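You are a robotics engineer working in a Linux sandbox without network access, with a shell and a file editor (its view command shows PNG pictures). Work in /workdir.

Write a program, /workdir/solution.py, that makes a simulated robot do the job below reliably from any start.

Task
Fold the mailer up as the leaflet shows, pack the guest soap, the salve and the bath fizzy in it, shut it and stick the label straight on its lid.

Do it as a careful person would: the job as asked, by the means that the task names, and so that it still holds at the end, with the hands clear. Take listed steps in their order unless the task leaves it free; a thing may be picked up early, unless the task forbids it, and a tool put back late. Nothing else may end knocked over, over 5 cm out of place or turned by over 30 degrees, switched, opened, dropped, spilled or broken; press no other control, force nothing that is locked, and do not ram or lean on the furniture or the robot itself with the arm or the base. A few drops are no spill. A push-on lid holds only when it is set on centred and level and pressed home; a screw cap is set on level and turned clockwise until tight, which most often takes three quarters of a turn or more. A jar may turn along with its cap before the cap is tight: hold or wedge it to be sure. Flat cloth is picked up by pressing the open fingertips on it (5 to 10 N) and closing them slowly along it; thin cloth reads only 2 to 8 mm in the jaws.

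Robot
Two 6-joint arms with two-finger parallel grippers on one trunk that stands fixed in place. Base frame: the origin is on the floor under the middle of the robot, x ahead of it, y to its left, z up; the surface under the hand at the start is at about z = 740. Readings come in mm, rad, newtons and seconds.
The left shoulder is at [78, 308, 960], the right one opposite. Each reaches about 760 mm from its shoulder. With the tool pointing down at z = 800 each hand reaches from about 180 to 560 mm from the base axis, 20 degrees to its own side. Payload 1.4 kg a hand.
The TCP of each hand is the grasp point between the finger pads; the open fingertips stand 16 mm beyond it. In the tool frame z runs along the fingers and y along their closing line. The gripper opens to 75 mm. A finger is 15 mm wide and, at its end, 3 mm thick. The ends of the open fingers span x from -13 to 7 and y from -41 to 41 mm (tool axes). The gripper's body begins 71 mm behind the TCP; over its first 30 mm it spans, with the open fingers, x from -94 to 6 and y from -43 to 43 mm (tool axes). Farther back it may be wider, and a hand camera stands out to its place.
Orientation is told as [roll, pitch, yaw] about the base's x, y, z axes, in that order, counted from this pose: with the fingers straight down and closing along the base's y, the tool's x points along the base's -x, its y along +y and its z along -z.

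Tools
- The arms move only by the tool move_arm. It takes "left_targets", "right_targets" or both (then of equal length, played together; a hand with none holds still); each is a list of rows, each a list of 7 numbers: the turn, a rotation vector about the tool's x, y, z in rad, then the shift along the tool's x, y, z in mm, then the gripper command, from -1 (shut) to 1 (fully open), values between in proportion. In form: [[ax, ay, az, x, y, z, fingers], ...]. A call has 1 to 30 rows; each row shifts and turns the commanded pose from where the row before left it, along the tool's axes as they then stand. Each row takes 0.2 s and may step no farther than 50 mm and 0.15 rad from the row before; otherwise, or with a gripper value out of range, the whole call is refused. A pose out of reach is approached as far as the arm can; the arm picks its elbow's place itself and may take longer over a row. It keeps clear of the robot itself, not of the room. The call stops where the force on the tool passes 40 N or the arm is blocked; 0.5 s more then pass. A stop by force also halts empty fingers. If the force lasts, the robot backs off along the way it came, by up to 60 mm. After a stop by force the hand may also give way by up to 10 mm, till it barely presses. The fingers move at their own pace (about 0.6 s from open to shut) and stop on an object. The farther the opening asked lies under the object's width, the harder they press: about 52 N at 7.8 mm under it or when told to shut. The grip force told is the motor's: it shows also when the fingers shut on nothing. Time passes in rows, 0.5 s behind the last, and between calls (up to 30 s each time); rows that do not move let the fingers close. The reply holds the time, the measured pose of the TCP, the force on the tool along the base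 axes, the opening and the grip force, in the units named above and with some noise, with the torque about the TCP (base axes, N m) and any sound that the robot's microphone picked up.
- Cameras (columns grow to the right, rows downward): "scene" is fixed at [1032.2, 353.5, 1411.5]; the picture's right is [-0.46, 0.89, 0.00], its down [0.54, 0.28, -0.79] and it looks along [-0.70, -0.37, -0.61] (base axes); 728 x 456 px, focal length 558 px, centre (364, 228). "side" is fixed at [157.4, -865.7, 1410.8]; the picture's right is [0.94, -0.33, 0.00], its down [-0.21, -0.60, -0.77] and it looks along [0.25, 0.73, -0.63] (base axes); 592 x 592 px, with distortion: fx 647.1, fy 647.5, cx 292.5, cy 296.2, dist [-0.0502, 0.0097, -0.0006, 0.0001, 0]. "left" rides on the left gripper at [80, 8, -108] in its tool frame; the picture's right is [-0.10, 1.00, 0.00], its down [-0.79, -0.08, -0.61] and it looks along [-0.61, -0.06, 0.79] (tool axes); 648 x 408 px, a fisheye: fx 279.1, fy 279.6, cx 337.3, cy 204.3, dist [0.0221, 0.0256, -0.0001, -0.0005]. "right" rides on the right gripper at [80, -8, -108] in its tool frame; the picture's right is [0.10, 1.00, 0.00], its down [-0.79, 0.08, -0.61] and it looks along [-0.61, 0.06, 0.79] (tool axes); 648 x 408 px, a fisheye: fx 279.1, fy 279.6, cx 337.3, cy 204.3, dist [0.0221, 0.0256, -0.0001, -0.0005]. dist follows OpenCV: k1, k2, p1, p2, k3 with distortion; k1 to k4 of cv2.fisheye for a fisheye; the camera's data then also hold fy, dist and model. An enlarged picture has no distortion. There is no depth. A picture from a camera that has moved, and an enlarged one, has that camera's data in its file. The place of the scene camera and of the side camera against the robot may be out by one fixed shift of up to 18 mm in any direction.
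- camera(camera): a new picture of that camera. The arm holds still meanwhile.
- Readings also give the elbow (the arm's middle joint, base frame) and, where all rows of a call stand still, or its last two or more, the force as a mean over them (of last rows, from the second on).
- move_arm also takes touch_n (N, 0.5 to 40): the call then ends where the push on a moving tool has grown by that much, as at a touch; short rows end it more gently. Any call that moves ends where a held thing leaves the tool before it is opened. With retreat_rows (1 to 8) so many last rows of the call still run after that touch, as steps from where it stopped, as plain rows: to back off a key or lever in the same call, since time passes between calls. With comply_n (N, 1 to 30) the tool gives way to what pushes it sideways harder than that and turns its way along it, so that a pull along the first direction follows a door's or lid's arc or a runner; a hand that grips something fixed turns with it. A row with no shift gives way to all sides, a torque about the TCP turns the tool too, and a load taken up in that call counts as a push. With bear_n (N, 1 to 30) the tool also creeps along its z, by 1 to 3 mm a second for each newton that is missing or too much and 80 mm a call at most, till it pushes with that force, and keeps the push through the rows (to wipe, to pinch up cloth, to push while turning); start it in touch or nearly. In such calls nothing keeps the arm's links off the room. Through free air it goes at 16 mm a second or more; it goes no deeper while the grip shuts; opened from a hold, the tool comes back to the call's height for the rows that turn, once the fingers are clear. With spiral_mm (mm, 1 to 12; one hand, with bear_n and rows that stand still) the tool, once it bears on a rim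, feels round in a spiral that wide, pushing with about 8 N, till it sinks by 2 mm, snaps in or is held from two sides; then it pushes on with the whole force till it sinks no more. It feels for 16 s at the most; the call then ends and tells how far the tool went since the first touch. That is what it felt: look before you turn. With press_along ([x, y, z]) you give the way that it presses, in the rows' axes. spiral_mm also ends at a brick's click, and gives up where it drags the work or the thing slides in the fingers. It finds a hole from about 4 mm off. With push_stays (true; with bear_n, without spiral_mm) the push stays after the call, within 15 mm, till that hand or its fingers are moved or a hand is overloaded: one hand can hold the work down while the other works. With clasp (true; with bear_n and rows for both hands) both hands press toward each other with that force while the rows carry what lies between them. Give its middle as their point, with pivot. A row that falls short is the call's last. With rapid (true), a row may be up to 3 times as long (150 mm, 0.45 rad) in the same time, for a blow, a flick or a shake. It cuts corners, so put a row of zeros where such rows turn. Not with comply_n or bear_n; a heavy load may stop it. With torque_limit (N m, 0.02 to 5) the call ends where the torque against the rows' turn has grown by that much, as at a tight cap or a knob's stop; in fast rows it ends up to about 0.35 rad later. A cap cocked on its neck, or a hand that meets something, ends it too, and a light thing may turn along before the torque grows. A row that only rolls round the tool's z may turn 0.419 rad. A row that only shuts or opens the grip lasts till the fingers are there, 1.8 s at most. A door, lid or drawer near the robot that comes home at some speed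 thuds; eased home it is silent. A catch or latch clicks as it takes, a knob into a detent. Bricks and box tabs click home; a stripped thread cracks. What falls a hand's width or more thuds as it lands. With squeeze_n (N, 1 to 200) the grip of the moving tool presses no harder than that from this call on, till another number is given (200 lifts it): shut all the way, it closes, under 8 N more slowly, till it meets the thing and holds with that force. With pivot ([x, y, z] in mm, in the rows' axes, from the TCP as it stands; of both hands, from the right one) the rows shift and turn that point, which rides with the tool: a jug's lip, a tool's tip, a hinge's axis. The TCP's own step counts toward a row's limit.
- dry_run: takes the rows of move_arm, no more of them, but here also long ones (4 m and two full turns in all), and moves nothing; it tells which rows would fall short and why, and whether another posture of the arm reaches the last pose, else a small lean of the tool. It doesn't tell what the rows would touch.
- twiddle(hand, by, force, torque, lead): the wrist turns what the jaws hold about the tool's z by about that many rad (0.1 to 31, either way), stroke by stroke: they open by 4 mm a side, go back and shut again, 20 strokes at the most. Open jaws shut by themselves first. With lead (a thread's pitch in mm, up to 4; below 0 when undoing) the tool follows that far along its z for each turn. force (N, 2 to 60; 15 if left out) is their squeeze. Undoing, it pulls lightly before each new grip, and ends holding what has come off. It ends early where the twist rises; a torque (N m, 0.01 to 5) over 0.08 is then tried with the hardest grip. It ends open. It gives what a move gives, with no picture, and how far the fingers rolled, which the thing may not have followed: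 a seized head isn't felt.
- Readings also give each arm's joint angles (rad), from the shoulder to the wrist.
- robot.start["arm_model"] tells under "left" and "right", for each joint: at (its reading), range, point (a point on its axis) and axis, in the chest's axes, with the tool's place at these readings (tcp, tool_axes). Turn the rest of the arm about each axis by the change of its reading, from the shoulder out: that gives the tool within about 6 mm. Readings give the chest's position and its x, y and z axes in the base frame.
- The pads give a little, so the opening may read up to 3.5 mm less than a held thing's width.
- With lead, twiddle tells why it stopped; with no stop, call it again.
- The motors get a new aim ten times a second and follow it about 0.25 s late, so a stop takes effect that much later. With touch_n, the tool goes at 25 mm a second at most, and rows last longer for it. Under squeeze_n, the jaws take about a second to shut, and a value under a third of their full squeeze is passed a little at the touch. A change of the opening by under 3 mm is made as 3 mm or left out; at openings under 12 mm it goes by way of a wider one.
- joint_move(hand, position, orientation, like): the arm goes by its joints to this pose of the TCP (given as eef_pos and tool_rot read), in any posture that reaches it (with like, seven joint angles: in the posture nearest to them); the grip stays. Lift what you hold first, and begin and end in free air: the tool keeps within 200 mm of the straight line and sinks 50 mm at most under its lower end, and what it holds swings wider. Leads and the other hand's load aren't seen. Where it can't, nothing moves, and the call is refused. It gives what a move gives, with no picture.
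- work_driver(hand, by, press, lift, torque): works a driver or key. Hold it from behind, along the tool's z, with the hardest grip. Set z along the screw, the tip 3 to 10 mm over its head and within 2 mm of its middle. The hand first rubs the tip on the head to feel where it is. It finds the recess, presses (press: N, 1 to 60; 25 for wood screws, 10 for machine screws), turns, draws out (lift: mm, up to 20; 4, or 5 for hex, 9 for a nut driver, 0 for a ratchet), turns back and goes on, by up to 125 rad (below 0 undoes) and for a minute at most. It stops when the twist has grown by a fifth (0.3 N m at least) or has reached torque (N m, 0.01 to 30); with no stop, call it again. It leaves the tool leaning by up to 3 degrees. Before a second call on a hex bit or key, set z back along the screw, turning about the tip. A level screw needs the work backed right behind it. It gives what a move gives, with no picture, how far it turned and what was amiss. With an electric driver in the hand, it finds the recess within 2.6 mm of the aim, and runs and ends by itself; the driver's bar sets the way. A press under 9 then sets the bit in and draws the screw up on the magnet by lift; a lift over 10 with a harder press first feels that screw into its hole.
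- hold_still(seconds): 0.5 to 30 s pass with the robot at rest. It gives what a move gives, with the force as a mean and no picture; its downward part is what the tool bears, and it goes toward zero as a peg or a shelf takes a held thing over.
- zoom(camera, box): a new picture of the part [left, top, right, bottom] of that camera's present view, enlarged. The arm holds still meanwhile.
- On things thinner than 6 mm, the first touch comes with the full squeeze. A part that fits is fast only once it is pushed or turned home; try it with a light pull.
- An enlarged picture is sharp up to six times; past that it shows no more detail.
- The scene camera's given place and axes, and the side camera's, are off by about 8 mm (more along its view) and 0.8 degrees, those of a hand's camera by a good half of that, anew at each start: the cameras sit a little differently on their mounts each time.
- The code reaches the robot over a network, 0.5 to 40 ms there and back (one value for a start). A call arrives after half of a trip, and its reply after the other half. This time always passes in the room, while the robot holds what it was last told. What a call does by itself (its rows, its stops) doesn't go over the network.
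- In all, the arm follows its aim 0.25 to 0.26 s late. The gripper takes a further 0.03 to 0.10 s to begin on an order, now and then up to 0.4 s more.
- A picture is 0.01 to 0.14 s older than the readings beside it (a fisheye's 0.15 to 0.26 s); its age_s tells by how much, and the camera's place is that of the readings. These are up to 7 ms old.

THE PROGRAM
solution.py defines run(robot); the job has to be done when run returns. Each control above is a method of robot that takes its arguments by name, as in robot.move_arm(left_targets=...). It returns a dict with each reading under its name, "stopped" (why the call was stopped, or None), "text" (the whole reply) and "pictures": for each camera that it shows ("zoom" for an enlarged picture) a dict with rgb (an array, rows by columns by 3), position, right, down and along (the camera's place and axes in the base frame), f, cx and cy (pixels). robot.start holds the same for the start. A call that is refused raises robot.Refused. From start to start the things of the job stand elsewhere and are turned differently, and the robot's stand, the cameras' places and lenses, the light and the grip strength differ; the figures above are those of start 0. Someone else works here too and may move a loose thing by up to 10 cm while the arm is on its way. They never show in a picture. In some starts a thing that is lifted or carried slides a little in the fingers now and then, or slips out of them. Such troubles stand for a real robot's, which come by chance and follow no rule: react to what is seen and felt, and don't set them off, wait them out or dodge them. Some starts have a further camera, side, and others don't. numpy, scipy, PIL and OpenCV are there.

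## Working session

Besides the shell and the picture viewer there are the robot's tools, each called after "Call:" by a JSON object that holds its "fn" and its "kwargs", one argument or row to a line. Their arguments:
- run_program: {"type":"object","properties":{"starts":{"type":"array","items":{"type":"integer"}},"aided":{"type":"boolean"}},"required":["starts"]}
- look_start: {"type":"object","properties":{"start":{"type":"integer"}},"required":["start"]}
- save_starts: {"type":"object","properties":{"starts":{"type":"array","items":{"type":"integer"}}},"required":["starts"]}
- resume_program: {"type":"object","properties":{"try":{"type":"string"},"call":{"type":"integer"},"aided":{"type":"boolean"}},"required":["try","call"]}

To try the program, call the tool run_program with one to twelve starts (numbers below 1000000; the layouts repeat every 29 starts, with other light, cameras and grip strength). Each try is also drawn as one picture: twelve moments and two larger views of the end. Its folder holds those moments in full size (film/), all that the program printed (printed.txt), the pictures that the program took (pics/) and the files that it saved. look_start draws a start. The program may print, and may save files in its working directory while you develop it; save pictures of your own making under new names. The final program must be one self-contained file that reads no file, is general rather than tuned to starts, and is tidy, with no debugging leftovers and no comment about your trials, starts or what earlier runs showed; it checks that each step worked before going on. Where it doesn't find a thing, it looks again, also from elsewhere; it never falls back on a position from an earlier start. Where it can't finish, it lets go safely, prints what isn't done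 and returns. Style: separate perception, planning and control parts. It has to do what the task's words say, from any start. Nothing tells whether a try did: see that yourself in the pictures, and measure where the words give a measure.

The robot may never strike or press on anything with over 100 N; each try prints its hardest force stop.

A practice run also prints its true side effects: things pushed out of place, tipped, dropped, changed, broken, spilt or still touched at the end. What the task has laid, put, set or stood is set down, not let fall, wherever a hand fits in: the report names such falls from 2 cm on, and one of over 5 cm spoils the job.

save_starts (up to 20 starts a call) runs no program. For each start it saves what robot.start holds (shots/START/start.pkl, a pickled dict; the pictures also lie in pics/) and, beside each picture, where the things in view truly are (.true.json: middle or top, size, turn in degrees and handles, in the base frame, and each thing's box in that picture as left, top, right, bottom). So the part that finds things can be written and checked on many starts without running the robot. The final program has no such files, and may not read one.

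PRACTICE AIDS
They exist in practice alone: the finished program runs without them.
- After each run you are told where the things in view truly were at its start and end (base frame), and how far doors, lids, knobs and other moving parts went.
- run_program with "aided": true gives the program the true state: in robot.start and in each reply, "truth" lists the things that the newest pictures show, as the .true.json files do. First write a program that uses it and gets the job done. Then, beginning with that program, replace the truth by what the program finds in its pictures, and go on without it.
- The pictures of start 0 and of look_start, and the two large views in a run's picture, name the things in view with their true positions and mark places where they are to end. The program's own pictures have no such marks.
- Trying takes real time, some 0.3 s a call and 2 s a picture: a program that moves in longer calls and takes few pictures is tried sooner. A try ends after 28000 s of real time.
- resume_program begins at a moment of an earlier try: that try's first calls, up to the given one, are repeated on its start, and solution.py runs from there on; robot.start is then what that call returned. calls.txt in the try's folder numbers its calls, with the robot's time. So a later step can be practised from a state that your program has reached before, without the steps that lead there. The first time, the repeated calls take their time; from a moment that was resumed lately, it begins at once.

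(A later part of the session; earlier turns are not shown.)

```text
truly, at the start (base frame, mm): mailer middle [417.0, -109.0, 741.0], turned -101.0 degrees; guest soap middle [441.0, 313.0, 757.0], turned 26.0 degrees; mailer inside top [421.0, -110.0, 743.0], turned -101.0 degrees; salve middle [438.0, 236.0, 756.0], turned 18.0 degrees; bath fizzy middle [517.0, 218.0, 756.0], turned -157.0 degrees; label middle [548.0, -496.0, 815.0], turned -74.0 degrees; body lotion bottle middle [299.0, 616.0, 842.0], turned 0.0 degrees; body lotion bottle middle [182.0, 611.0, 842.0], turned 1.0 degrees; body wash bottle middle [299.0, 617.0, 1155.0], turned 3.0 degrees; body lotion bottle middle [417.0, 614.0, 842.0], turned 1.0 degrees; body lotion bottle middle [360.0, 656.0, 842.0], turned 7.0 degrees; body wash bottle middle [183.0, 619.0, 1155.0], turned 0.0 degrees; mailer right front ear middle [312.0, -211.0, 741.0], turned to -0.0 degrees (shut 90.0, open 0.0); mailer front wall middle [333.0, -93.0, 741.0], turned to 0.0 degrees (shut 90.0, open 0.0); body lotion bottle middle [124.0, 656.0, 842.0], turned 5.0 degrees; body wash bottle middle [241.0, 663.0, 1155.0], turned 1.0 degrees
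truly, at the end (base frame, mm): mailer middle [380.0, -7.0, 741.0], turned -93.0 degrees; label middle [382.0, -31.0, 799.0], turned -93.0 degrees; mailer right wall top middle [376.0, -102.0, 800.0], turned to 81.6 degrees (shut 90.0, open 0.0); gift order tray middle [463.0, 262.0, 747.0], turned 23.0 degrees; mailer right outer wall middle [375.0, -106.0, 771.0], turned to 89.6 degrees (shut 90.0, open 0.0); mailer left wall top middle [385.0, 88.0, 800.0], turned to 79.9 degrees (shut 90.0, open 0.0); mailer right inner wall middle [376.0, -99.0, 772.0], turned to 97.6 degrees (shut 90.0, open 0.0); mailer right lid wing middle [376.0, -94.0, 776.0], turned to 90.4 degrees (shut 90.0, open 0.0); mailer left front ear middle [353.0, 89.0, 770.0], turned to 89.5 degrees (shut 90.0, open 0.0); mailer left outer wall middle [386.0, 91.0, 771.0], turned to 89.6 degrees (shut 90.0, open 0.0); mailer left inner wall middle [385.0, 84.0, 772.0], turned to 99.2 degrees (shut 90.0, open 0.0); mailer left lid wing middle [385.0, 80.0, 776.0], turned to 89.5 degrees (shut 90.0, open 0.0); body lotion bottle middle [299.0, 616.0, 842.0], turned 0.0 degrees; body wash bottle middle [299.0, 617.0, 1155.0], turned 3.0 degrees; mailer lid middle [381.0, -7.0, 797.0], turned to 91.1 degrees (shut 90.0, open 0.0); body lotion bottle middle [182.0, 611.0, 842.0], turned 1.0 degrees
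truly, parts that move: mailer right front ear turns from 90 (shut) to 0 (open) degrees: -0 at the start, -0 to 156.5 on the way, 89.5 at the end; mailer front wall turns from 90 (shut) to 0 (open) degrees: 0 at the start, 0 to 96.4 on the way, 89.2 at the end; mailer right inner wall turns from 90 (shut) to 0 (open) degrees: 0 at the start, -1.6 to 108.9 on the way, 97.6 at the end; mailer right wall top turns from 90 (shut) to 0 (open) degrees: 0 at the start, -2.2 to 97.8 on the way, 81.6 at the end; mailer right outer wall turns from 90 (shut) to 0 (open) degrees: -0 at the start, -6.5 to 90.4 on the way, 89.6 at the end; mailer right back ear turns from 90 (shut) to 0 (open) degrees: 0 at the start, 0 to 137.4 on the way, 89.5 at the end; mailer left front ear turns from 90 (shut) to 0 (open) degrees: -0 at the start, -0 to 140.4 on the way, 89.5 at the end; mailer left outer wall turns from 90 (shut) to 0 (open) degrees: -0 at the start, -4.5 to 90.4 on the way, 89.6 at the end

start 131: the program ran to its end; ended at 465 s after 283 calls; force stops 0; side effects: wj mailer left back ear is still touched; picture: runs/110_start131/film.png
truly, at the start (base frame, mm): mailer middle [287.0, -198.0, 741.0], turned -57.0 degrees; guest soap middle [476.0, 254.0, 757.0], turned 7.0 degrees; mailer inside top [291.0, -196.0, 743.0], turned -57.0 degrees; salve middle [449.0, 182.0, 756.0], turned -1.0 degrees; bath fizzy middle [518.0, 140.0, 756.0], turned -176.0 degrees; label middle [448.0, -500.0, 815.0], turned -82.0 degrees; body lotion bottle middle [267.0, 564.0, 842.0], turned 1.0 degrees; body lotion bottle middle [384.0, 561.0, 842.0], turned -2.0 degrees; mailer right outer wall middle [358.0, -304.0, 741.0], turned to -0.0 degrees (shut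 90.0, open 0.0); mailer right back ear middle [424.0, -252.0, 741.0], turned to 0.0 degrees (shut 90.0, open 0.0); mailer right wall top middle [375.0, -331.0, 741.0], turned to 0.0 degrees (shut 90.0, open 0.0); body lotion bottle middle [327.0, 606.0, 842.0], turned 4.0 degrees; body lotion bottle middle [149.0, 566.0, 842.0], turned 0.0 degrees; body lotion bottle middle [210.0, 606.0, 842.0], turned 7.0 degrees; mailer back wall middle [359.0, -151.0, 741.0], turned to -0.0 degrees (shut 90.0, open 0.0); mailer right inner wall middle [393.0, -358.0, 741.0], turned to 0.0 degrees (shut 90.0, open 0.0)
truly, at the end (base frame, mm): mailer middle [427.0, -112.0, 744.0], turned -55.0 degrees; guest soap middle [477.0, 263.0, 757.0], turned 4.0 degrees; mailer inside top [430.0, -109.0, 745.0], turned -55.0 degrees; salve middle [446.0, 192.0, 756.0], turned -4.0 degrees; bath fizzy middle [513.0, 147.0, 756.0], turned -179.0 degrees; label middle [448.0, -500.0, 815.0], turned -82.0 degrees; mailer left outer wall middle [354.0, -7.0, 747.0], turned to 0.8 degrees (shut 90.0, open 0.0); mailer left back ear middle [402.0, -4.0, 779.0], turned to 71.0 degrees (shut 90.0, open 0.0); mailer left wall top middle [336.0, 20.0, 748.0], turned to 0.1 degrees (shut 90.0, open 0.0); mailer left front ear middle [326.0, -59.0, 783.0], turned to 75.8 degrees (shut 90.0, open 0.0); mailer left inner wall middle [317.0, 46.0, 750.0], turned to 0.1 degrees (shut 90.0, open 0.0); mailer right front ear middle [437.0, -219.0, 779.0], turned to 93.4 degrees (shut 90.0, open 0.0); mailer left lid wing middle [438.0, 25.0, 856.0], turned to 0.1 degrees (shut 90.0, open 0.0); mailer back wall middle [480.0, -76.0, 772.0], turned to 74.7 degrees (shut 90.0, open 0.0); mailer right outer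 wall middle [499.0, -216.0, 742.0], turned to 1.4 degrees (shut 90.0, open 0.0); mailer right wall top middle [518.0, -243.0, 742.0], turned to -0.0 degrees (shut 90.0, open 0.0)
truly, parts that move: mailer right outer wall turns from 90 (shut) to 0 (open) degrees: -0 at the start, -0 to 1.4 on the way, 1.4 at the end; mailer right back ear turns from 90 (shut) to 0 (open) degrees: 0 at the start, 0 to 134.4 on the way, 78 at the end; mailer right wall top turns from 90 (shut) to 0 (open) degrees: 0 at the start, -0.1 to 0 on the way, -0 at the end; mailer back wall turns from 90 (shut) to 0 (open) degrees: -0 at the start, -0 to 91.8 on the way, 74.7 at the end; mailer right inner wall turns from 90 (shut) to 0 (open) degrees: 0 at the start, 0 to 0.1 on the way, 0.1 at the end; mailer right front ear turns from 90 (shut) to 0 (open) degrees: -0 at the start, -0 to 160.3 on the way, 93.4 at the end; mailer front wall turns from 90 (shut) to 0 (open) degrees: 0 at the start, 0 to 98 on the way, 55.1 at the end; mailer left front ear turns from 90 (shut) to 0 (open) degrees: -0 at the start, -0 to 137.1 on the way, 75.8 at the end

start 132: the program ran to its end; ended at 961 s after 638 calls; force stops 0; side effects: none; picture: runs/110_start132/film.png
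truly, at the start (base frame, mm): mailer middle [432.0, -14.0, 741.0], turned -86.0 degrees; guest soap middle [553.0, 353.0, 757.0], turned 9.0 degrees; mailer inside top [436.0, -13.0, 743.0], turned -86.0 degrees; salve middle [527.0, 280.0, 756.0], turned 1.0 degrees; bath fizzy middle [598.0, 240.0, 756.0], turned -174.0 degrees; label middle [525.0, -378.0, 815.0], turned -122.0 degrees; body wash bottle middle [249.0, 668.0, 1155.0], turned 3.0 degrees; body lotion bottle middle [249.0, 666.0, 842.0], turned 0.0 degrees; body lotion bottle middle [132.0, 661.0, 842.0], turned 1.0 degrees; body wash bottle middle [368.0, 668.0, 1155.0], turned -3.0 degrees; body lotion bottle middle [367.0, 664.0, 842.0], turned 1.0 degrees; body wash bottle middle [191.0, 713.0, 1155.0], turned 1.0 degrees; body wash bottle middle [308.0, 713.0, 1155.0], turned -1.0 degrees; body lotion bottle middle [309.0, 706.0, 842.0], turned 7.0 degrees; body lotion bottle middle [74.0, 706.0, 842.0], turned 5.0 degrees; body wash bottle middle [426.0, 713.0, 1155.0], turned 7.0 degrees
truly, at the end (base frame, mm): mailer middle [384.0, -2.0, 741.0], turned -89.0 degrees; label middle [386.0, -19.0, 799.0], turned -89.0 degrees; mailer left wall top middle [383.0, 93.0, 800.0], turned to 80.9 degrees (shut 90.0, open 0.0); mailer right wall top middle [385.0, -97.0, 800.0], turned to 81.4 degrees (shut 90.0, open 0.0); mailer left outer wall middle [383.0, 96.0, 771.0], turned to 89.6 degrees (shut 90.0, open 0.0); mailer left inner wall middle [383.0, 89.0, 772.0], turned to 98.3 degrees (shut 90.0, open 0.0); mailer left lid wing middle [383.0, 85.0, 776.0], turned to 89.0 degrees (shut 90.0, open 0.0); mailer right front ear middle [353.0, -98.0, 770.0], turned to 89.5 degrees (shut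 90.0, open 0.0); mailer right outer wall middle [385.0, -101.0, 771.0], turned to 89.6 degrees (shut 90.0, open 0.0); mailer right inner wall middle [385.0, -93.0, 772.0], turned to 97.8 degrees (shut 90.0, open 0.0); mailer right lid wing middle [386.0, -88.0, 776.0], turned to 91.5 degrees (shut 90.0, open 0.0); label feeder middle [557.0, -399.0, 777.0], turned -122.0 degrees; gift order tray middle [559.0, 298.0, 747.0], turned 6.0 degrees; mailer lid middle [384.0, -2.0, 797.0], turned to 91.1 degrees (shut 90.0, open 0.0); mailer front wall middle [327.0, -3.0, 770.0], turned to 89.2 degrees (shut 90.0, open 0.0); mailer tuck flap middle [330.0, -3.0, 769.0], turned to 88.5 degrees (shut 90.0, open 0.0)
truly, parts that move: mailer left inner wall turns from 90 (shut) to 0 (open) degrees: 0 at the start, -1.1 to 109.4 on the way, 98.3 at the end; mailer right front ear turns from 90 (shut) to 0 (open) degrees: -0 at the start, -0 to 155.5 on the way, 89.5 at the end; mailer right inner wall turns from 90 (shut) to 0 (open) degrees: 0 at the start, -0.8 to 109.7 on the way, 97.8 at the end; mailer right wall top turns from 90 (shut) to 0 (open) degrees: 0 at the start, -1.4 to 99.4 on the way, 81.4 at the end; mailer left wall top turns from 90 (shut) to 0 (open) degrees: 0 at the start, -1.7 to 99.3 on the way, 80.9 at the end; mailer left front ear turns from 90 (shut) to 0 (open) degrees: -0 at the start, -0 to 139.6 on the way, 89.5 at the end; mailer right outer wall turns from 90 (shut) to 0 (open) degrees: -0 at the start, -4.5 to 90.4 on the way, 89.6 at the end; mailer left outer wall turns from 90 (shut) to 0 (open) degrees: -0 at the start, -4.9 to 90.4 on the way, 89.6 at the end

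start 133: the program ran to its end; ended at 1007 s after 661 calls; force stops 1, the hardest at 40 N; side effects: none; picture: runs/110_start133/film.png
truly, at the start (base frame, mm): mailer middle [214.0, -201.0, 741.0], turned -112.0 degrees; guest soap middle [220.0, 176.0, 757.0], turned 135.0 degrees; mailer inside top [217.0, -203.0, 743.0], turned -112.0 degrees; salve middle [294.0, 199.0, 756.0], turned 127.0 degrees; bath fizzy middle [284.0, 279.0, 756.0], turned -48.0 degrees; label middle [432.0, -520.0, 815.0], turned -56.0 degrees; mailer left inner wall middle [285.0, -24.0, 741.0], turned to 0.0 degrees (shut 90.0, open 0.0); mailer left wall top middle [273.0, -53.0, 741.0], turned to 0.0 degrees (shut 90.0, open 0.0); gift order tray middle [261.0, 213.0, 747.0], turned 132.0 degrees; mailer left outer wall middle [261.0, -83.0, 741.0], turned to -0.0 degrees (shut 90.0, open 0.0); mailer left front ear middle [180.0, -59.0, 741.0], turned to -0.0 degrees (shut 90.0, open 0.0); mailer back wall middle [293.0, -233.0, 741.0], turned to -0.0 degrees (shut 90.0, open 0.0); mailer left back ear middle [337.0, -122.0, 741.0], turned to 0.0 degrees (shut 90.0, open 0.0); mailer lid middle [371.0, -265.0, 741.0], turned to -0.0 degrees (shut 90.0, open 0.0); mailer left lid wing middle [412.0, -165.0, 741.0], turned to 0.0 degrees (shut 90.0, open 0.0); mailer front wall middle [135.0, -170.0, 741.0], turned to 0.0 degrees (shut 90.0, open 0.0)
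truly, at the end (base frame, mm): mailer middle [414.0, -10.0, 741.0], turned -81.0 degrees; label middle [424.0, -32.0, 799.0], turned -81.0 degrees; gift order tray middle [259.0, 218.0, 747.0], turned 134.0 degrees; body lotion bottle middle [334.0, 561.0, 842.0], turned -2.0 degrees; mailer right wall top middle [428.0, -104.0, 800.0], turned to 81.7 degrees (shut 90.0, open 0.0); mailer left wall top middle [400.0, 84.0, 800.0], turned to 80.8 degrees (shut 90.0, open 0.0); body lotion bottle middle [217.0, 564.0, 842.0], turned 1.0 degrees; mailer right outer wall middle [428.0, -108.0, 771.0], turned to 89.6 degrees (shut 90.0, open 0.0); mailer right inner wall middle [427.0, -101.0, 772.0], turned to 97.6 degrees (shut 90.0, open 0.0); mailer right lid wing middle [427.0, -96.0, 776.0], turned to 90.4 degrees (shut 90.0, open 0.0); mailer left front ear middle [368.0, 79.0, 770.0], turned to 89.5 degrees (shut 90.0, open 0.0); mailer left outer wall middle [399.0, 87.0, 771.0], turned to 89.6 degrees (shut 90.0, open 0.0); label feeder middle [463.0, -499.0, 777.0], turned -56.0 degrees; mailer left inner wall middle [400.0, 80.0, 772.0], turned to 98.4 degrees (shut 90.0, open 0.0); mailer left lid wing middle [401.0, 76.0, 776.0], turned to 89.5 degrees (shut 90.0, open 0.0); body lotion bottle middle [453.0, 564.0, 842.0], turned 3.0 degrees
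truly, parts that move: mailer left inner wall turns from 90 (shut) to 0 (open) degrees: 0 at the start, -1 to 109.6 on the way, 98.4 at the end; mailer left wall top turns from 90 (shut) to 0 (open) degrees: 0 at the start, -1.6 to 99.1 on the way, 80.8 at the end; mailer left outer wall turns from 90 (shut) to 0 (open) degrees: -0 at the start, -4.7 to 90.3 on the way, 89.6 at the end; mailer left front ear turns from 90 (shut) to 0 (open) degrees: -0 at the start, -1.3 to 141.8 on the way, 89.5 at the end; mailer back wall turns from 90 (shut) to 0 (open) degrees: -0 at the start, -0 to 91.3 on the way, 91.3 at the end; mailer left back ear turns from 90 (shut) to 0 (open) degrees: 0 at the start, 0 to 122.2 on the way, 89.5 at the end; mailer lid turns from 90 (shut) to 0 (open) degrees: -0 at the start, -2 to 91.2 on the way, 91.1 at the end; mailer left lid wing turns from 90 (shut) to 0 (open) degrees: 0 at the start, 0 to 168.8 on the way, 89.5 at the end

start 134: the program ran to its end; ended at 922 s after 603 calls; force stops 0; side effects: none; picture: runs/110_start134/film.png
truly, at the start (base frame, mm): mailer middle [493.0, -88.0, 741.0], turned -122.0 degrees; guest soap middle [539.0, 281.0, 757.0], turned 161.0 degrees; mailer inside top [496.0, -90.0, 743.0], turned -122.0 degrees; salve middle [596.0, 334.0, 756.0], turned 153.0 degrees; bath fizzy middle [553.0, 402.0, 756.0], turned -22.0 degrees; label middle [501.0, -384.0, 815.0], turned -114.0 degrees; body lotion bottle middle [299.0, 666.0, 842.0], turned 0.0 degrees; body lotion bottle middle [417.0, 664.0, 842.0], turned 1.0 degrees; body lotion bottle middle [182.0, 661.0, 842.0], turned 1.0 degrees; body lotion bottle middle [359.0, 706.0, 842.0], turned 7.0 degrees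; body wash bottle middle [418.0, 668.0, 1155.0], turned -3.0 degrees; body lotion bottle middle [476.0, 706.0, 842.0], turned 4.0 degrees; body lotion bottle middle [124.0, 706.0, 842.0], turned 5.0 degrees; body lotion bottle middle [533.0, 661.0, 842.0], turned -2.0 degrees; body wash bottle middle [476.0, 713.0, 1155.0], turned 7.0 degrees; mailer right inner wall middle [390.0, -249.0, 741.0], turned to 0.0 degrees (shut 90.0, open 0.0)
truly, at the end (base frame, mm): mailer middle [379.0, -5.0, 741.0], turned -91.0 degrees; label middle [378.0, -28.0, 799.0], turned -90.0 degrees; mailer right wall top middle [377.0, -100.0, 800.0], turned to 81.3 degrees (shut 90.0, open 0.0); mailer left wall top middle [380.0, 91.0, 800.0], turned to 80.5 degrees (shut 90.0, open 0.0); mailer left front ear middle [348.0, 91.0, 770.0], turned to 89.5 degrees (shut 90.0, open 0.0); mailer right outer wall middle [377.0, -103.0, 771.0], turned to 89.6 degrees (shut 90.0, open 0.0); mailer left outer wall middle [380.0, 94.0, 771.0], turned to 89.6 degrees (shut 90.0, open 0.0); mailer right inner wall middle [377.0, -96.0, 772.0], turned to 97.9 degrees (shut 90.0, open 0.0); mailer right lid wing middle [377.0, -91.0, 776.0], turned to 90.3 degrees (shut 90.0, open 0.0); mailer left inner wall middle [380.0, 87.0, 772.0], turned to 98.7 degrees (shut 90.0, open 0.0); mailer left lid wing middle [381.0, 82.0, 776.0], turned to 89.9 degrees (shut 90.0, open 0.0); label feeder middle [536.0, -399.0, 777.0], turned -114.0 degrees; gift order tray middle [560.0, 332.0, 747.0], turned 158.0 degrees; mailer lid middle [379.0, -5.0, 797.0], turned to 91.1 degrees (shut 90.0, open 0.0); mailer front wall middle [322.0, -4.0, 770.0], turned to 89.1 degrees (shut 90.0, open 0.0); body lotion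 bottle middle [299.0, 666.0, 842.0], turned 0.0 degrees
truly, parts that move: mailer right inner wall turns from 90 (shut) to 0 (open) degrees: 0 at the start, -1 to 107.4 on the way, 97.9 at the end; mailer right wall top turns from 90 (shut) to 0 (open) degrees: 0 at the start, -1.6 to 98.5 on the way, 81.3 at the end; mailer right outer wall turns from 90 (shut) to 0 (open) degrees: -0 at the start, -5.9 to 90.4 on the way, 89.6 at the end; mailer right front ear turns from 90 (shut) to 0 (open) degrees: -0 at the start, -0 to 157.1 on the way, 89.5 at the end; mailer right back ear turns from 90 (shut) to 0 (open) degrees: 0 at the start, 0 to 135.3 on the way, 89.5 at the end; mailer right lid wing turns from 90 (shut) to 0 (open) degrees: 0 at the start, -11 to 162.1 on the way, 90.3 at the end; mailer front wall turns from 90 (shut) to 0 (open) degrees: 0 at the start, 0 to 97.2 on the way, 89.1 at the end; mailer left front ear turns from 90 (shut) to 0 (open) degrees: -0 at the start, -0 to 144.6 on the way, 89.5 at the end

start 135: the program ran to its end; ended at 617 s after 398 calls; force stops 0; side effects: wj mailer flap is still touched; picture: runs/110_start135/film.png
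truly, at the start (base frame, mm): mailer middle [291.0, -41.0, 741.0], turned -114.0 degrees; guest soap middle [468.0, 233.0, 757.0], turned 118.0 degrees; mailer inside top [295.0, -42.0, 743.0], turned -114.0 degrees; salve middle [546.0, 233.0, 756.0], turned 110.0 degrees; bath fizzy middle [560.0, 312.0, 756.0], turned -65.0 degrees; label middle [415.0, -429.0, 815.0], turned -118.0 degrees; body lotion bottle middle [267.0, 614.0, 842.0], turned 1.0 degrees; body lotion bottle middle [149.0, 616.0, 842.0], turned 0.0 degrees; body lotion bottle middle [383.0, 611.0, 842.0], turned -2.0 degrees; body lotion bottle middle [209.0, 656.0, 842.0], turned 7.0 degrees; body lotion bottle middle [326.0, 656.0, 842.0], turned 4.0 degrees; body wash bottle middle [149.0, 618.0, 1155.0], turned 3.0 degrees; mailer front wall middle [214.0, -6.0, 741.0], turned to 0.0 degrees (shut 90.0, open 0.0); mailer right outer wall middle [239.0, -157.0, 741.0], turned to -0.0 degrees (shut 90.0, open 0.0); body wash bottle middle [384.0, 622.0, 1155.0], turned 0.0 degrees; mailer right front ear middle [166.0, -115.0, 741.0], turned to -0.0 degrees (shut 90.0, open 0.0)
truly, at the end (base frame, mm): mailer middle [396.0, -54.0, 752.0], turned -86.0 degrees; guest soap middle [419.0, -68.0, 761.0], turned -176.0 degrees; mailer inside top [400.0, -54.0, 753.0], turned -86.0 degrees; salve middle [427.0, -19.0, 758.0], turned 128.0 degrees; bath fizzy middle [563.0, 321.0, 756.0], turned -68.0 degrees; label middle [415.0, -429.0, 815.0], turned -118.0 degrees; mailer back wall middle [458.0, -51.0, 770.0], turned to 88.4 degrees (shut 90.0, open 0.0); mailer left inner wall middle [396.0, 37.0, 782.0], turned to 98.4 degrees (shut 90.0, open 0.0); mailer left back ear middle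 [427.0, 43.0, 774.0], turned to 89.5 degrees (shut 90.0, open 0.0); mailer left outer wall middle [395.0, 44.0, 780.0], turned to 89.6 degrees (shut 90.0, open 0.0); mailer left wall top middle [401.0, 41.0, 809.0], turned to 80.8 degrees (shut 90.0, open 0.0); mailer left front ear middle [364.0, 39.0, 785.0], turned to 89.5 degrees (shut 90.0, open 0.0); mailer front wall middle [345.0, -57.0, 790.0], turned to 89.1 degrees (shut 90.0, open 0.0); mailer lid middle [467.0, -50.0, 853.0], turned to 8.9 degrees (shut 90.0, open 0.0); mailer left lid wing middle [460.0, 58.0, 854.0], turned to 0.0 degrees (shut 90.0, open 0.0); mailer right inner wall middle [407.0, -145.0, 782.0], turned to 98.6 degrees (shut 90.0, open 0.0)
truly, parts that move: mailer front wall turns from 90 (shut) to 0 (open) degrees: 0 at the start, 0 to 96.4 on the way, 89.1 at the end; mailer right outer wall turns from 90 (shut) to 0 (open) degrees: -0 at the start, -4.6 to 90.4 on the way, 89.6 at the end; mailer right front ear turns from 90 (shut) to 0 (open) degrees: -0 at the start, -0 to 154.9 on the way, 89.5 at the end; mailer right inner wall turns from 90 (shut) to 0 (open) degrees: 0 at the start, -0.8 to 110.3 on the way, 98.6 at the end; mailer right back ear turns from 90 (shut) to 0 (open) degrees: 0 at the start, 0 to 131.5 on the way, 89.5 at the end; mailer right wall top turns from 90 (shut) to 0 (open) degrees: 0 at the start, -1.3 to 99.1 on the way, 80.6 at the end; mailer right lid wing turns from 90 (shut) to 0 (open) degrees: 0 at the start, -10.8 to 56.7 on the way, -0.1 at the end; mailer left inner wall turns from 90 (shut) to 0 (open) degrees: 0 at the start, -1.6 to 110.3 on the way, 98.4 at the end
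```

```bash
cd /workdir && cat > sum.sh <<'E'
#!/bin/bash
# sum.sh RUN : outcome, warnings and label place of each start
cd /workdir; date; for d in runs/$1_start*; do grep -a "FAILED" $d/log.txt | sed "s#^#${d:14} #" | cut -c1-150; grep -a '!!\|  route' $d/log.txt | grep -av "heard: click\|held thing left" | sed "s#^#${d:14} #" | cut -c1-150; done; ./py tmp/p4.py $1 | cut -d"[" -f1,2 | cut -c10- | tr '\n' ' '
E
chmod +x sum.sh; ./sum.sh 110
```

```text
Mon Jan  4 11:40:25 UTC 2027
126 FAILED fold_right_side an arm was held up (stopped in row 23 (right hand): the force on the tool passed its limit at 51 N (the readings are from a
126    !![257] stopped in row 23 (right hand): the force on the tool passed its limit at 51 N (the readings are from after the stop); the commanded po
131 FAILED fold_right_side the right wing was missed
133    !![433] stopped in row 2 (left hand): the force on the tool passed its limit at 40 N (the readings are from after the stop); the commanded pose
135 FAILED pack an arm was held up (out of reach)
135    !![143] left hand out of reach, approached as far as the arm can: row 6 (row 6: the arm would meet the robot's body; short by 7.0 mm and 0.017 
135    !![145] left hand out of reach, approached as far as the arm can: row 1 (row 1: the arm would meet the robot's body; short by 18.0 mm and 0.035
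135    !![240] the left forearm leant on something, up to 22 N
135    !![241] the left forearm leant on something, up to 22 N
135    !![242] the left forearm leant on something, up to 21 N
135    !![392] the left forearm leant on something, up to 18 N
135    !![393] the left forearm leant on something, up to 15 N
135    !![394] left hand out of reach, approached as far as the arm can: row 1 (row 1: the arm can't take that pose from this posture; short by 0.0 mm
123 [20.  -1.7  3. ]  125 [22.1  3.6  1. ]  127 [22.1 -2.   1. ]  128 [21.4  3.2  1. ]  129 [20.9 -1.5 -1. ]  130 [23.9  3.3  0. ]  132 [17.   1.7  0. ]  133 [23.3  6.4  0. ]  134 [23.  -0.6  1. ]  
```

```bash
cd /workdir && ls && wc -l src/*.py && cat lg.sh sum.sh
```

```text
build.py
des.py
exp
last.sh
lg.sh
lib.py
mont.py
pics
py
rect.py
rep.py
runs
s.sh
shots
sim.py
solution.py
src
start0
sum.sh
summ.py
tmp
vw.py
   109 src/00_head.py
    74 src/10_mailer.py
   176 src/20_arm.py
   220 src/30_view.py
   132 src/32_things.py
   120 src/34_folded.py
    81 src/40_plan.py
   148 src/42_room.py
   384 src/45_folds.py
    54 src/46_goods.py
    76 src/47_pack.py
    73 src/48_places.py
   141 src/50_control.py
   172 src/55_worker.py
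   564 src/60_job.py
  2524 total
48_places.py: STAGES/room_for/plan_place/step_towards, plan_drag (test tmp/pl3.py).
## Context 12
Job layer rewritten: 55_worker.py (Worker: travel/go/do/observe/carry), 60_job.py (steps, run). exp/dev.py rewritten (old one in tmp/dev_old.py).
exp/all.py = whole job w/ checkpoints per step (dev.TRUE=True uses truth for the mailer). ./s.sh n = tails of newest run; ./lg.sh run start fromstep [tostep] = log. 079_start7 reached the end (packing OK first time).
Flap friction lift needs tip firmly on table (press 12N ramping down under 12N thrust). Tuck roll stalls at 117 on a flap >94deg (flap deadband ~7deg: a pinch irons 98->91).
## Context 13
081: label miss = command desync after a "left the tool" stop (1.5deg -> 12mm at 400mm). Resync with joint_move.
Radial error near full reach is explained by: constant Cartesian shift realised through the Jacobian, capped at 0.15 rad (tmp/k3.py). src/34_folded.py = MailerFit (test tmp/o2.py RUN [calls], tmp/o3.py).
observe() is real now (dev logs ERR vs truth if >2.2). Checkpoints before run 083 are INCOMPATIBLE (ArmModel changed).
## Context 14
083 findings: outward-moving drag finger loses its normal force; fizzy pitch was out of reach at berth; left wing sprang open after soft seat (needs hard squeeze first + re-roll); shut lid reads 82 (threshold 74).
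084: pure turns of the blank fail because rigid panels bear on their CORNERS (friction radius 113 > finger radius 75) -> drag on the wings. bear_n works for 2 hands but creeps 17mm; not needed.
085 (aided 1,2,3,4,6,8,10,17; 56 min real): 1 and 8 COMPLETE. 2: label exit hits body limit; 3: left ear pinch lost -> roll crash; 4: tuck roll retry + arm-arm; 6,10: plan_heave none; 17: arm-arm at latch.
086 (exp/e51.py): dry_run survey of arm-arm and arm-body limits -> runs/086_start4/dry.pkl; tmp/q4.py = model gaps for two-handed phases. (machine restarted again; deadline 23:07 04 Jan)
#!/bin/bash
# lg.sh run start [from] [to]
A=1; [ -n "$3" ] && A="/= $3/"
sed -n "$A,/= ${4:-zzz}/p" /workdir/runs/$1_start$2/log.txt | grep -av 'pinned\|moved -\?[01],-\?[01],-\?0   ' | sed 's/-0\b\([^.]\)/0\1/g; s/| off -\?[01],-\?[01],0 z[01] tilt0//; s/ z[01] tilt0//; s/ 0\.[0-9]s$//; s/|  |/|/; s/ t[0-9]\+ / /; s/the commanded pose is now.*//; s/|\s*$//' | cut -c1-150
#!/bin/bash
# sum.sh RUN : outcome, warnings and label place of each start
cd /workdir; date; for d in runs/$1_start*; do grep -a "FAILED" $d/log.txt | sed "s#^#${d:14} #" | cut -c1-150; grep -a '!!\|  route' $d/log.txt | grep -av "heard: click\|held thing left" | sed "s#^#${d:14} #" | cut -c1-150; done; ./py tmp/p4.py $1 | cut -d"[" -f1,2 | cut -c10- | tr '\n' ' '
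```

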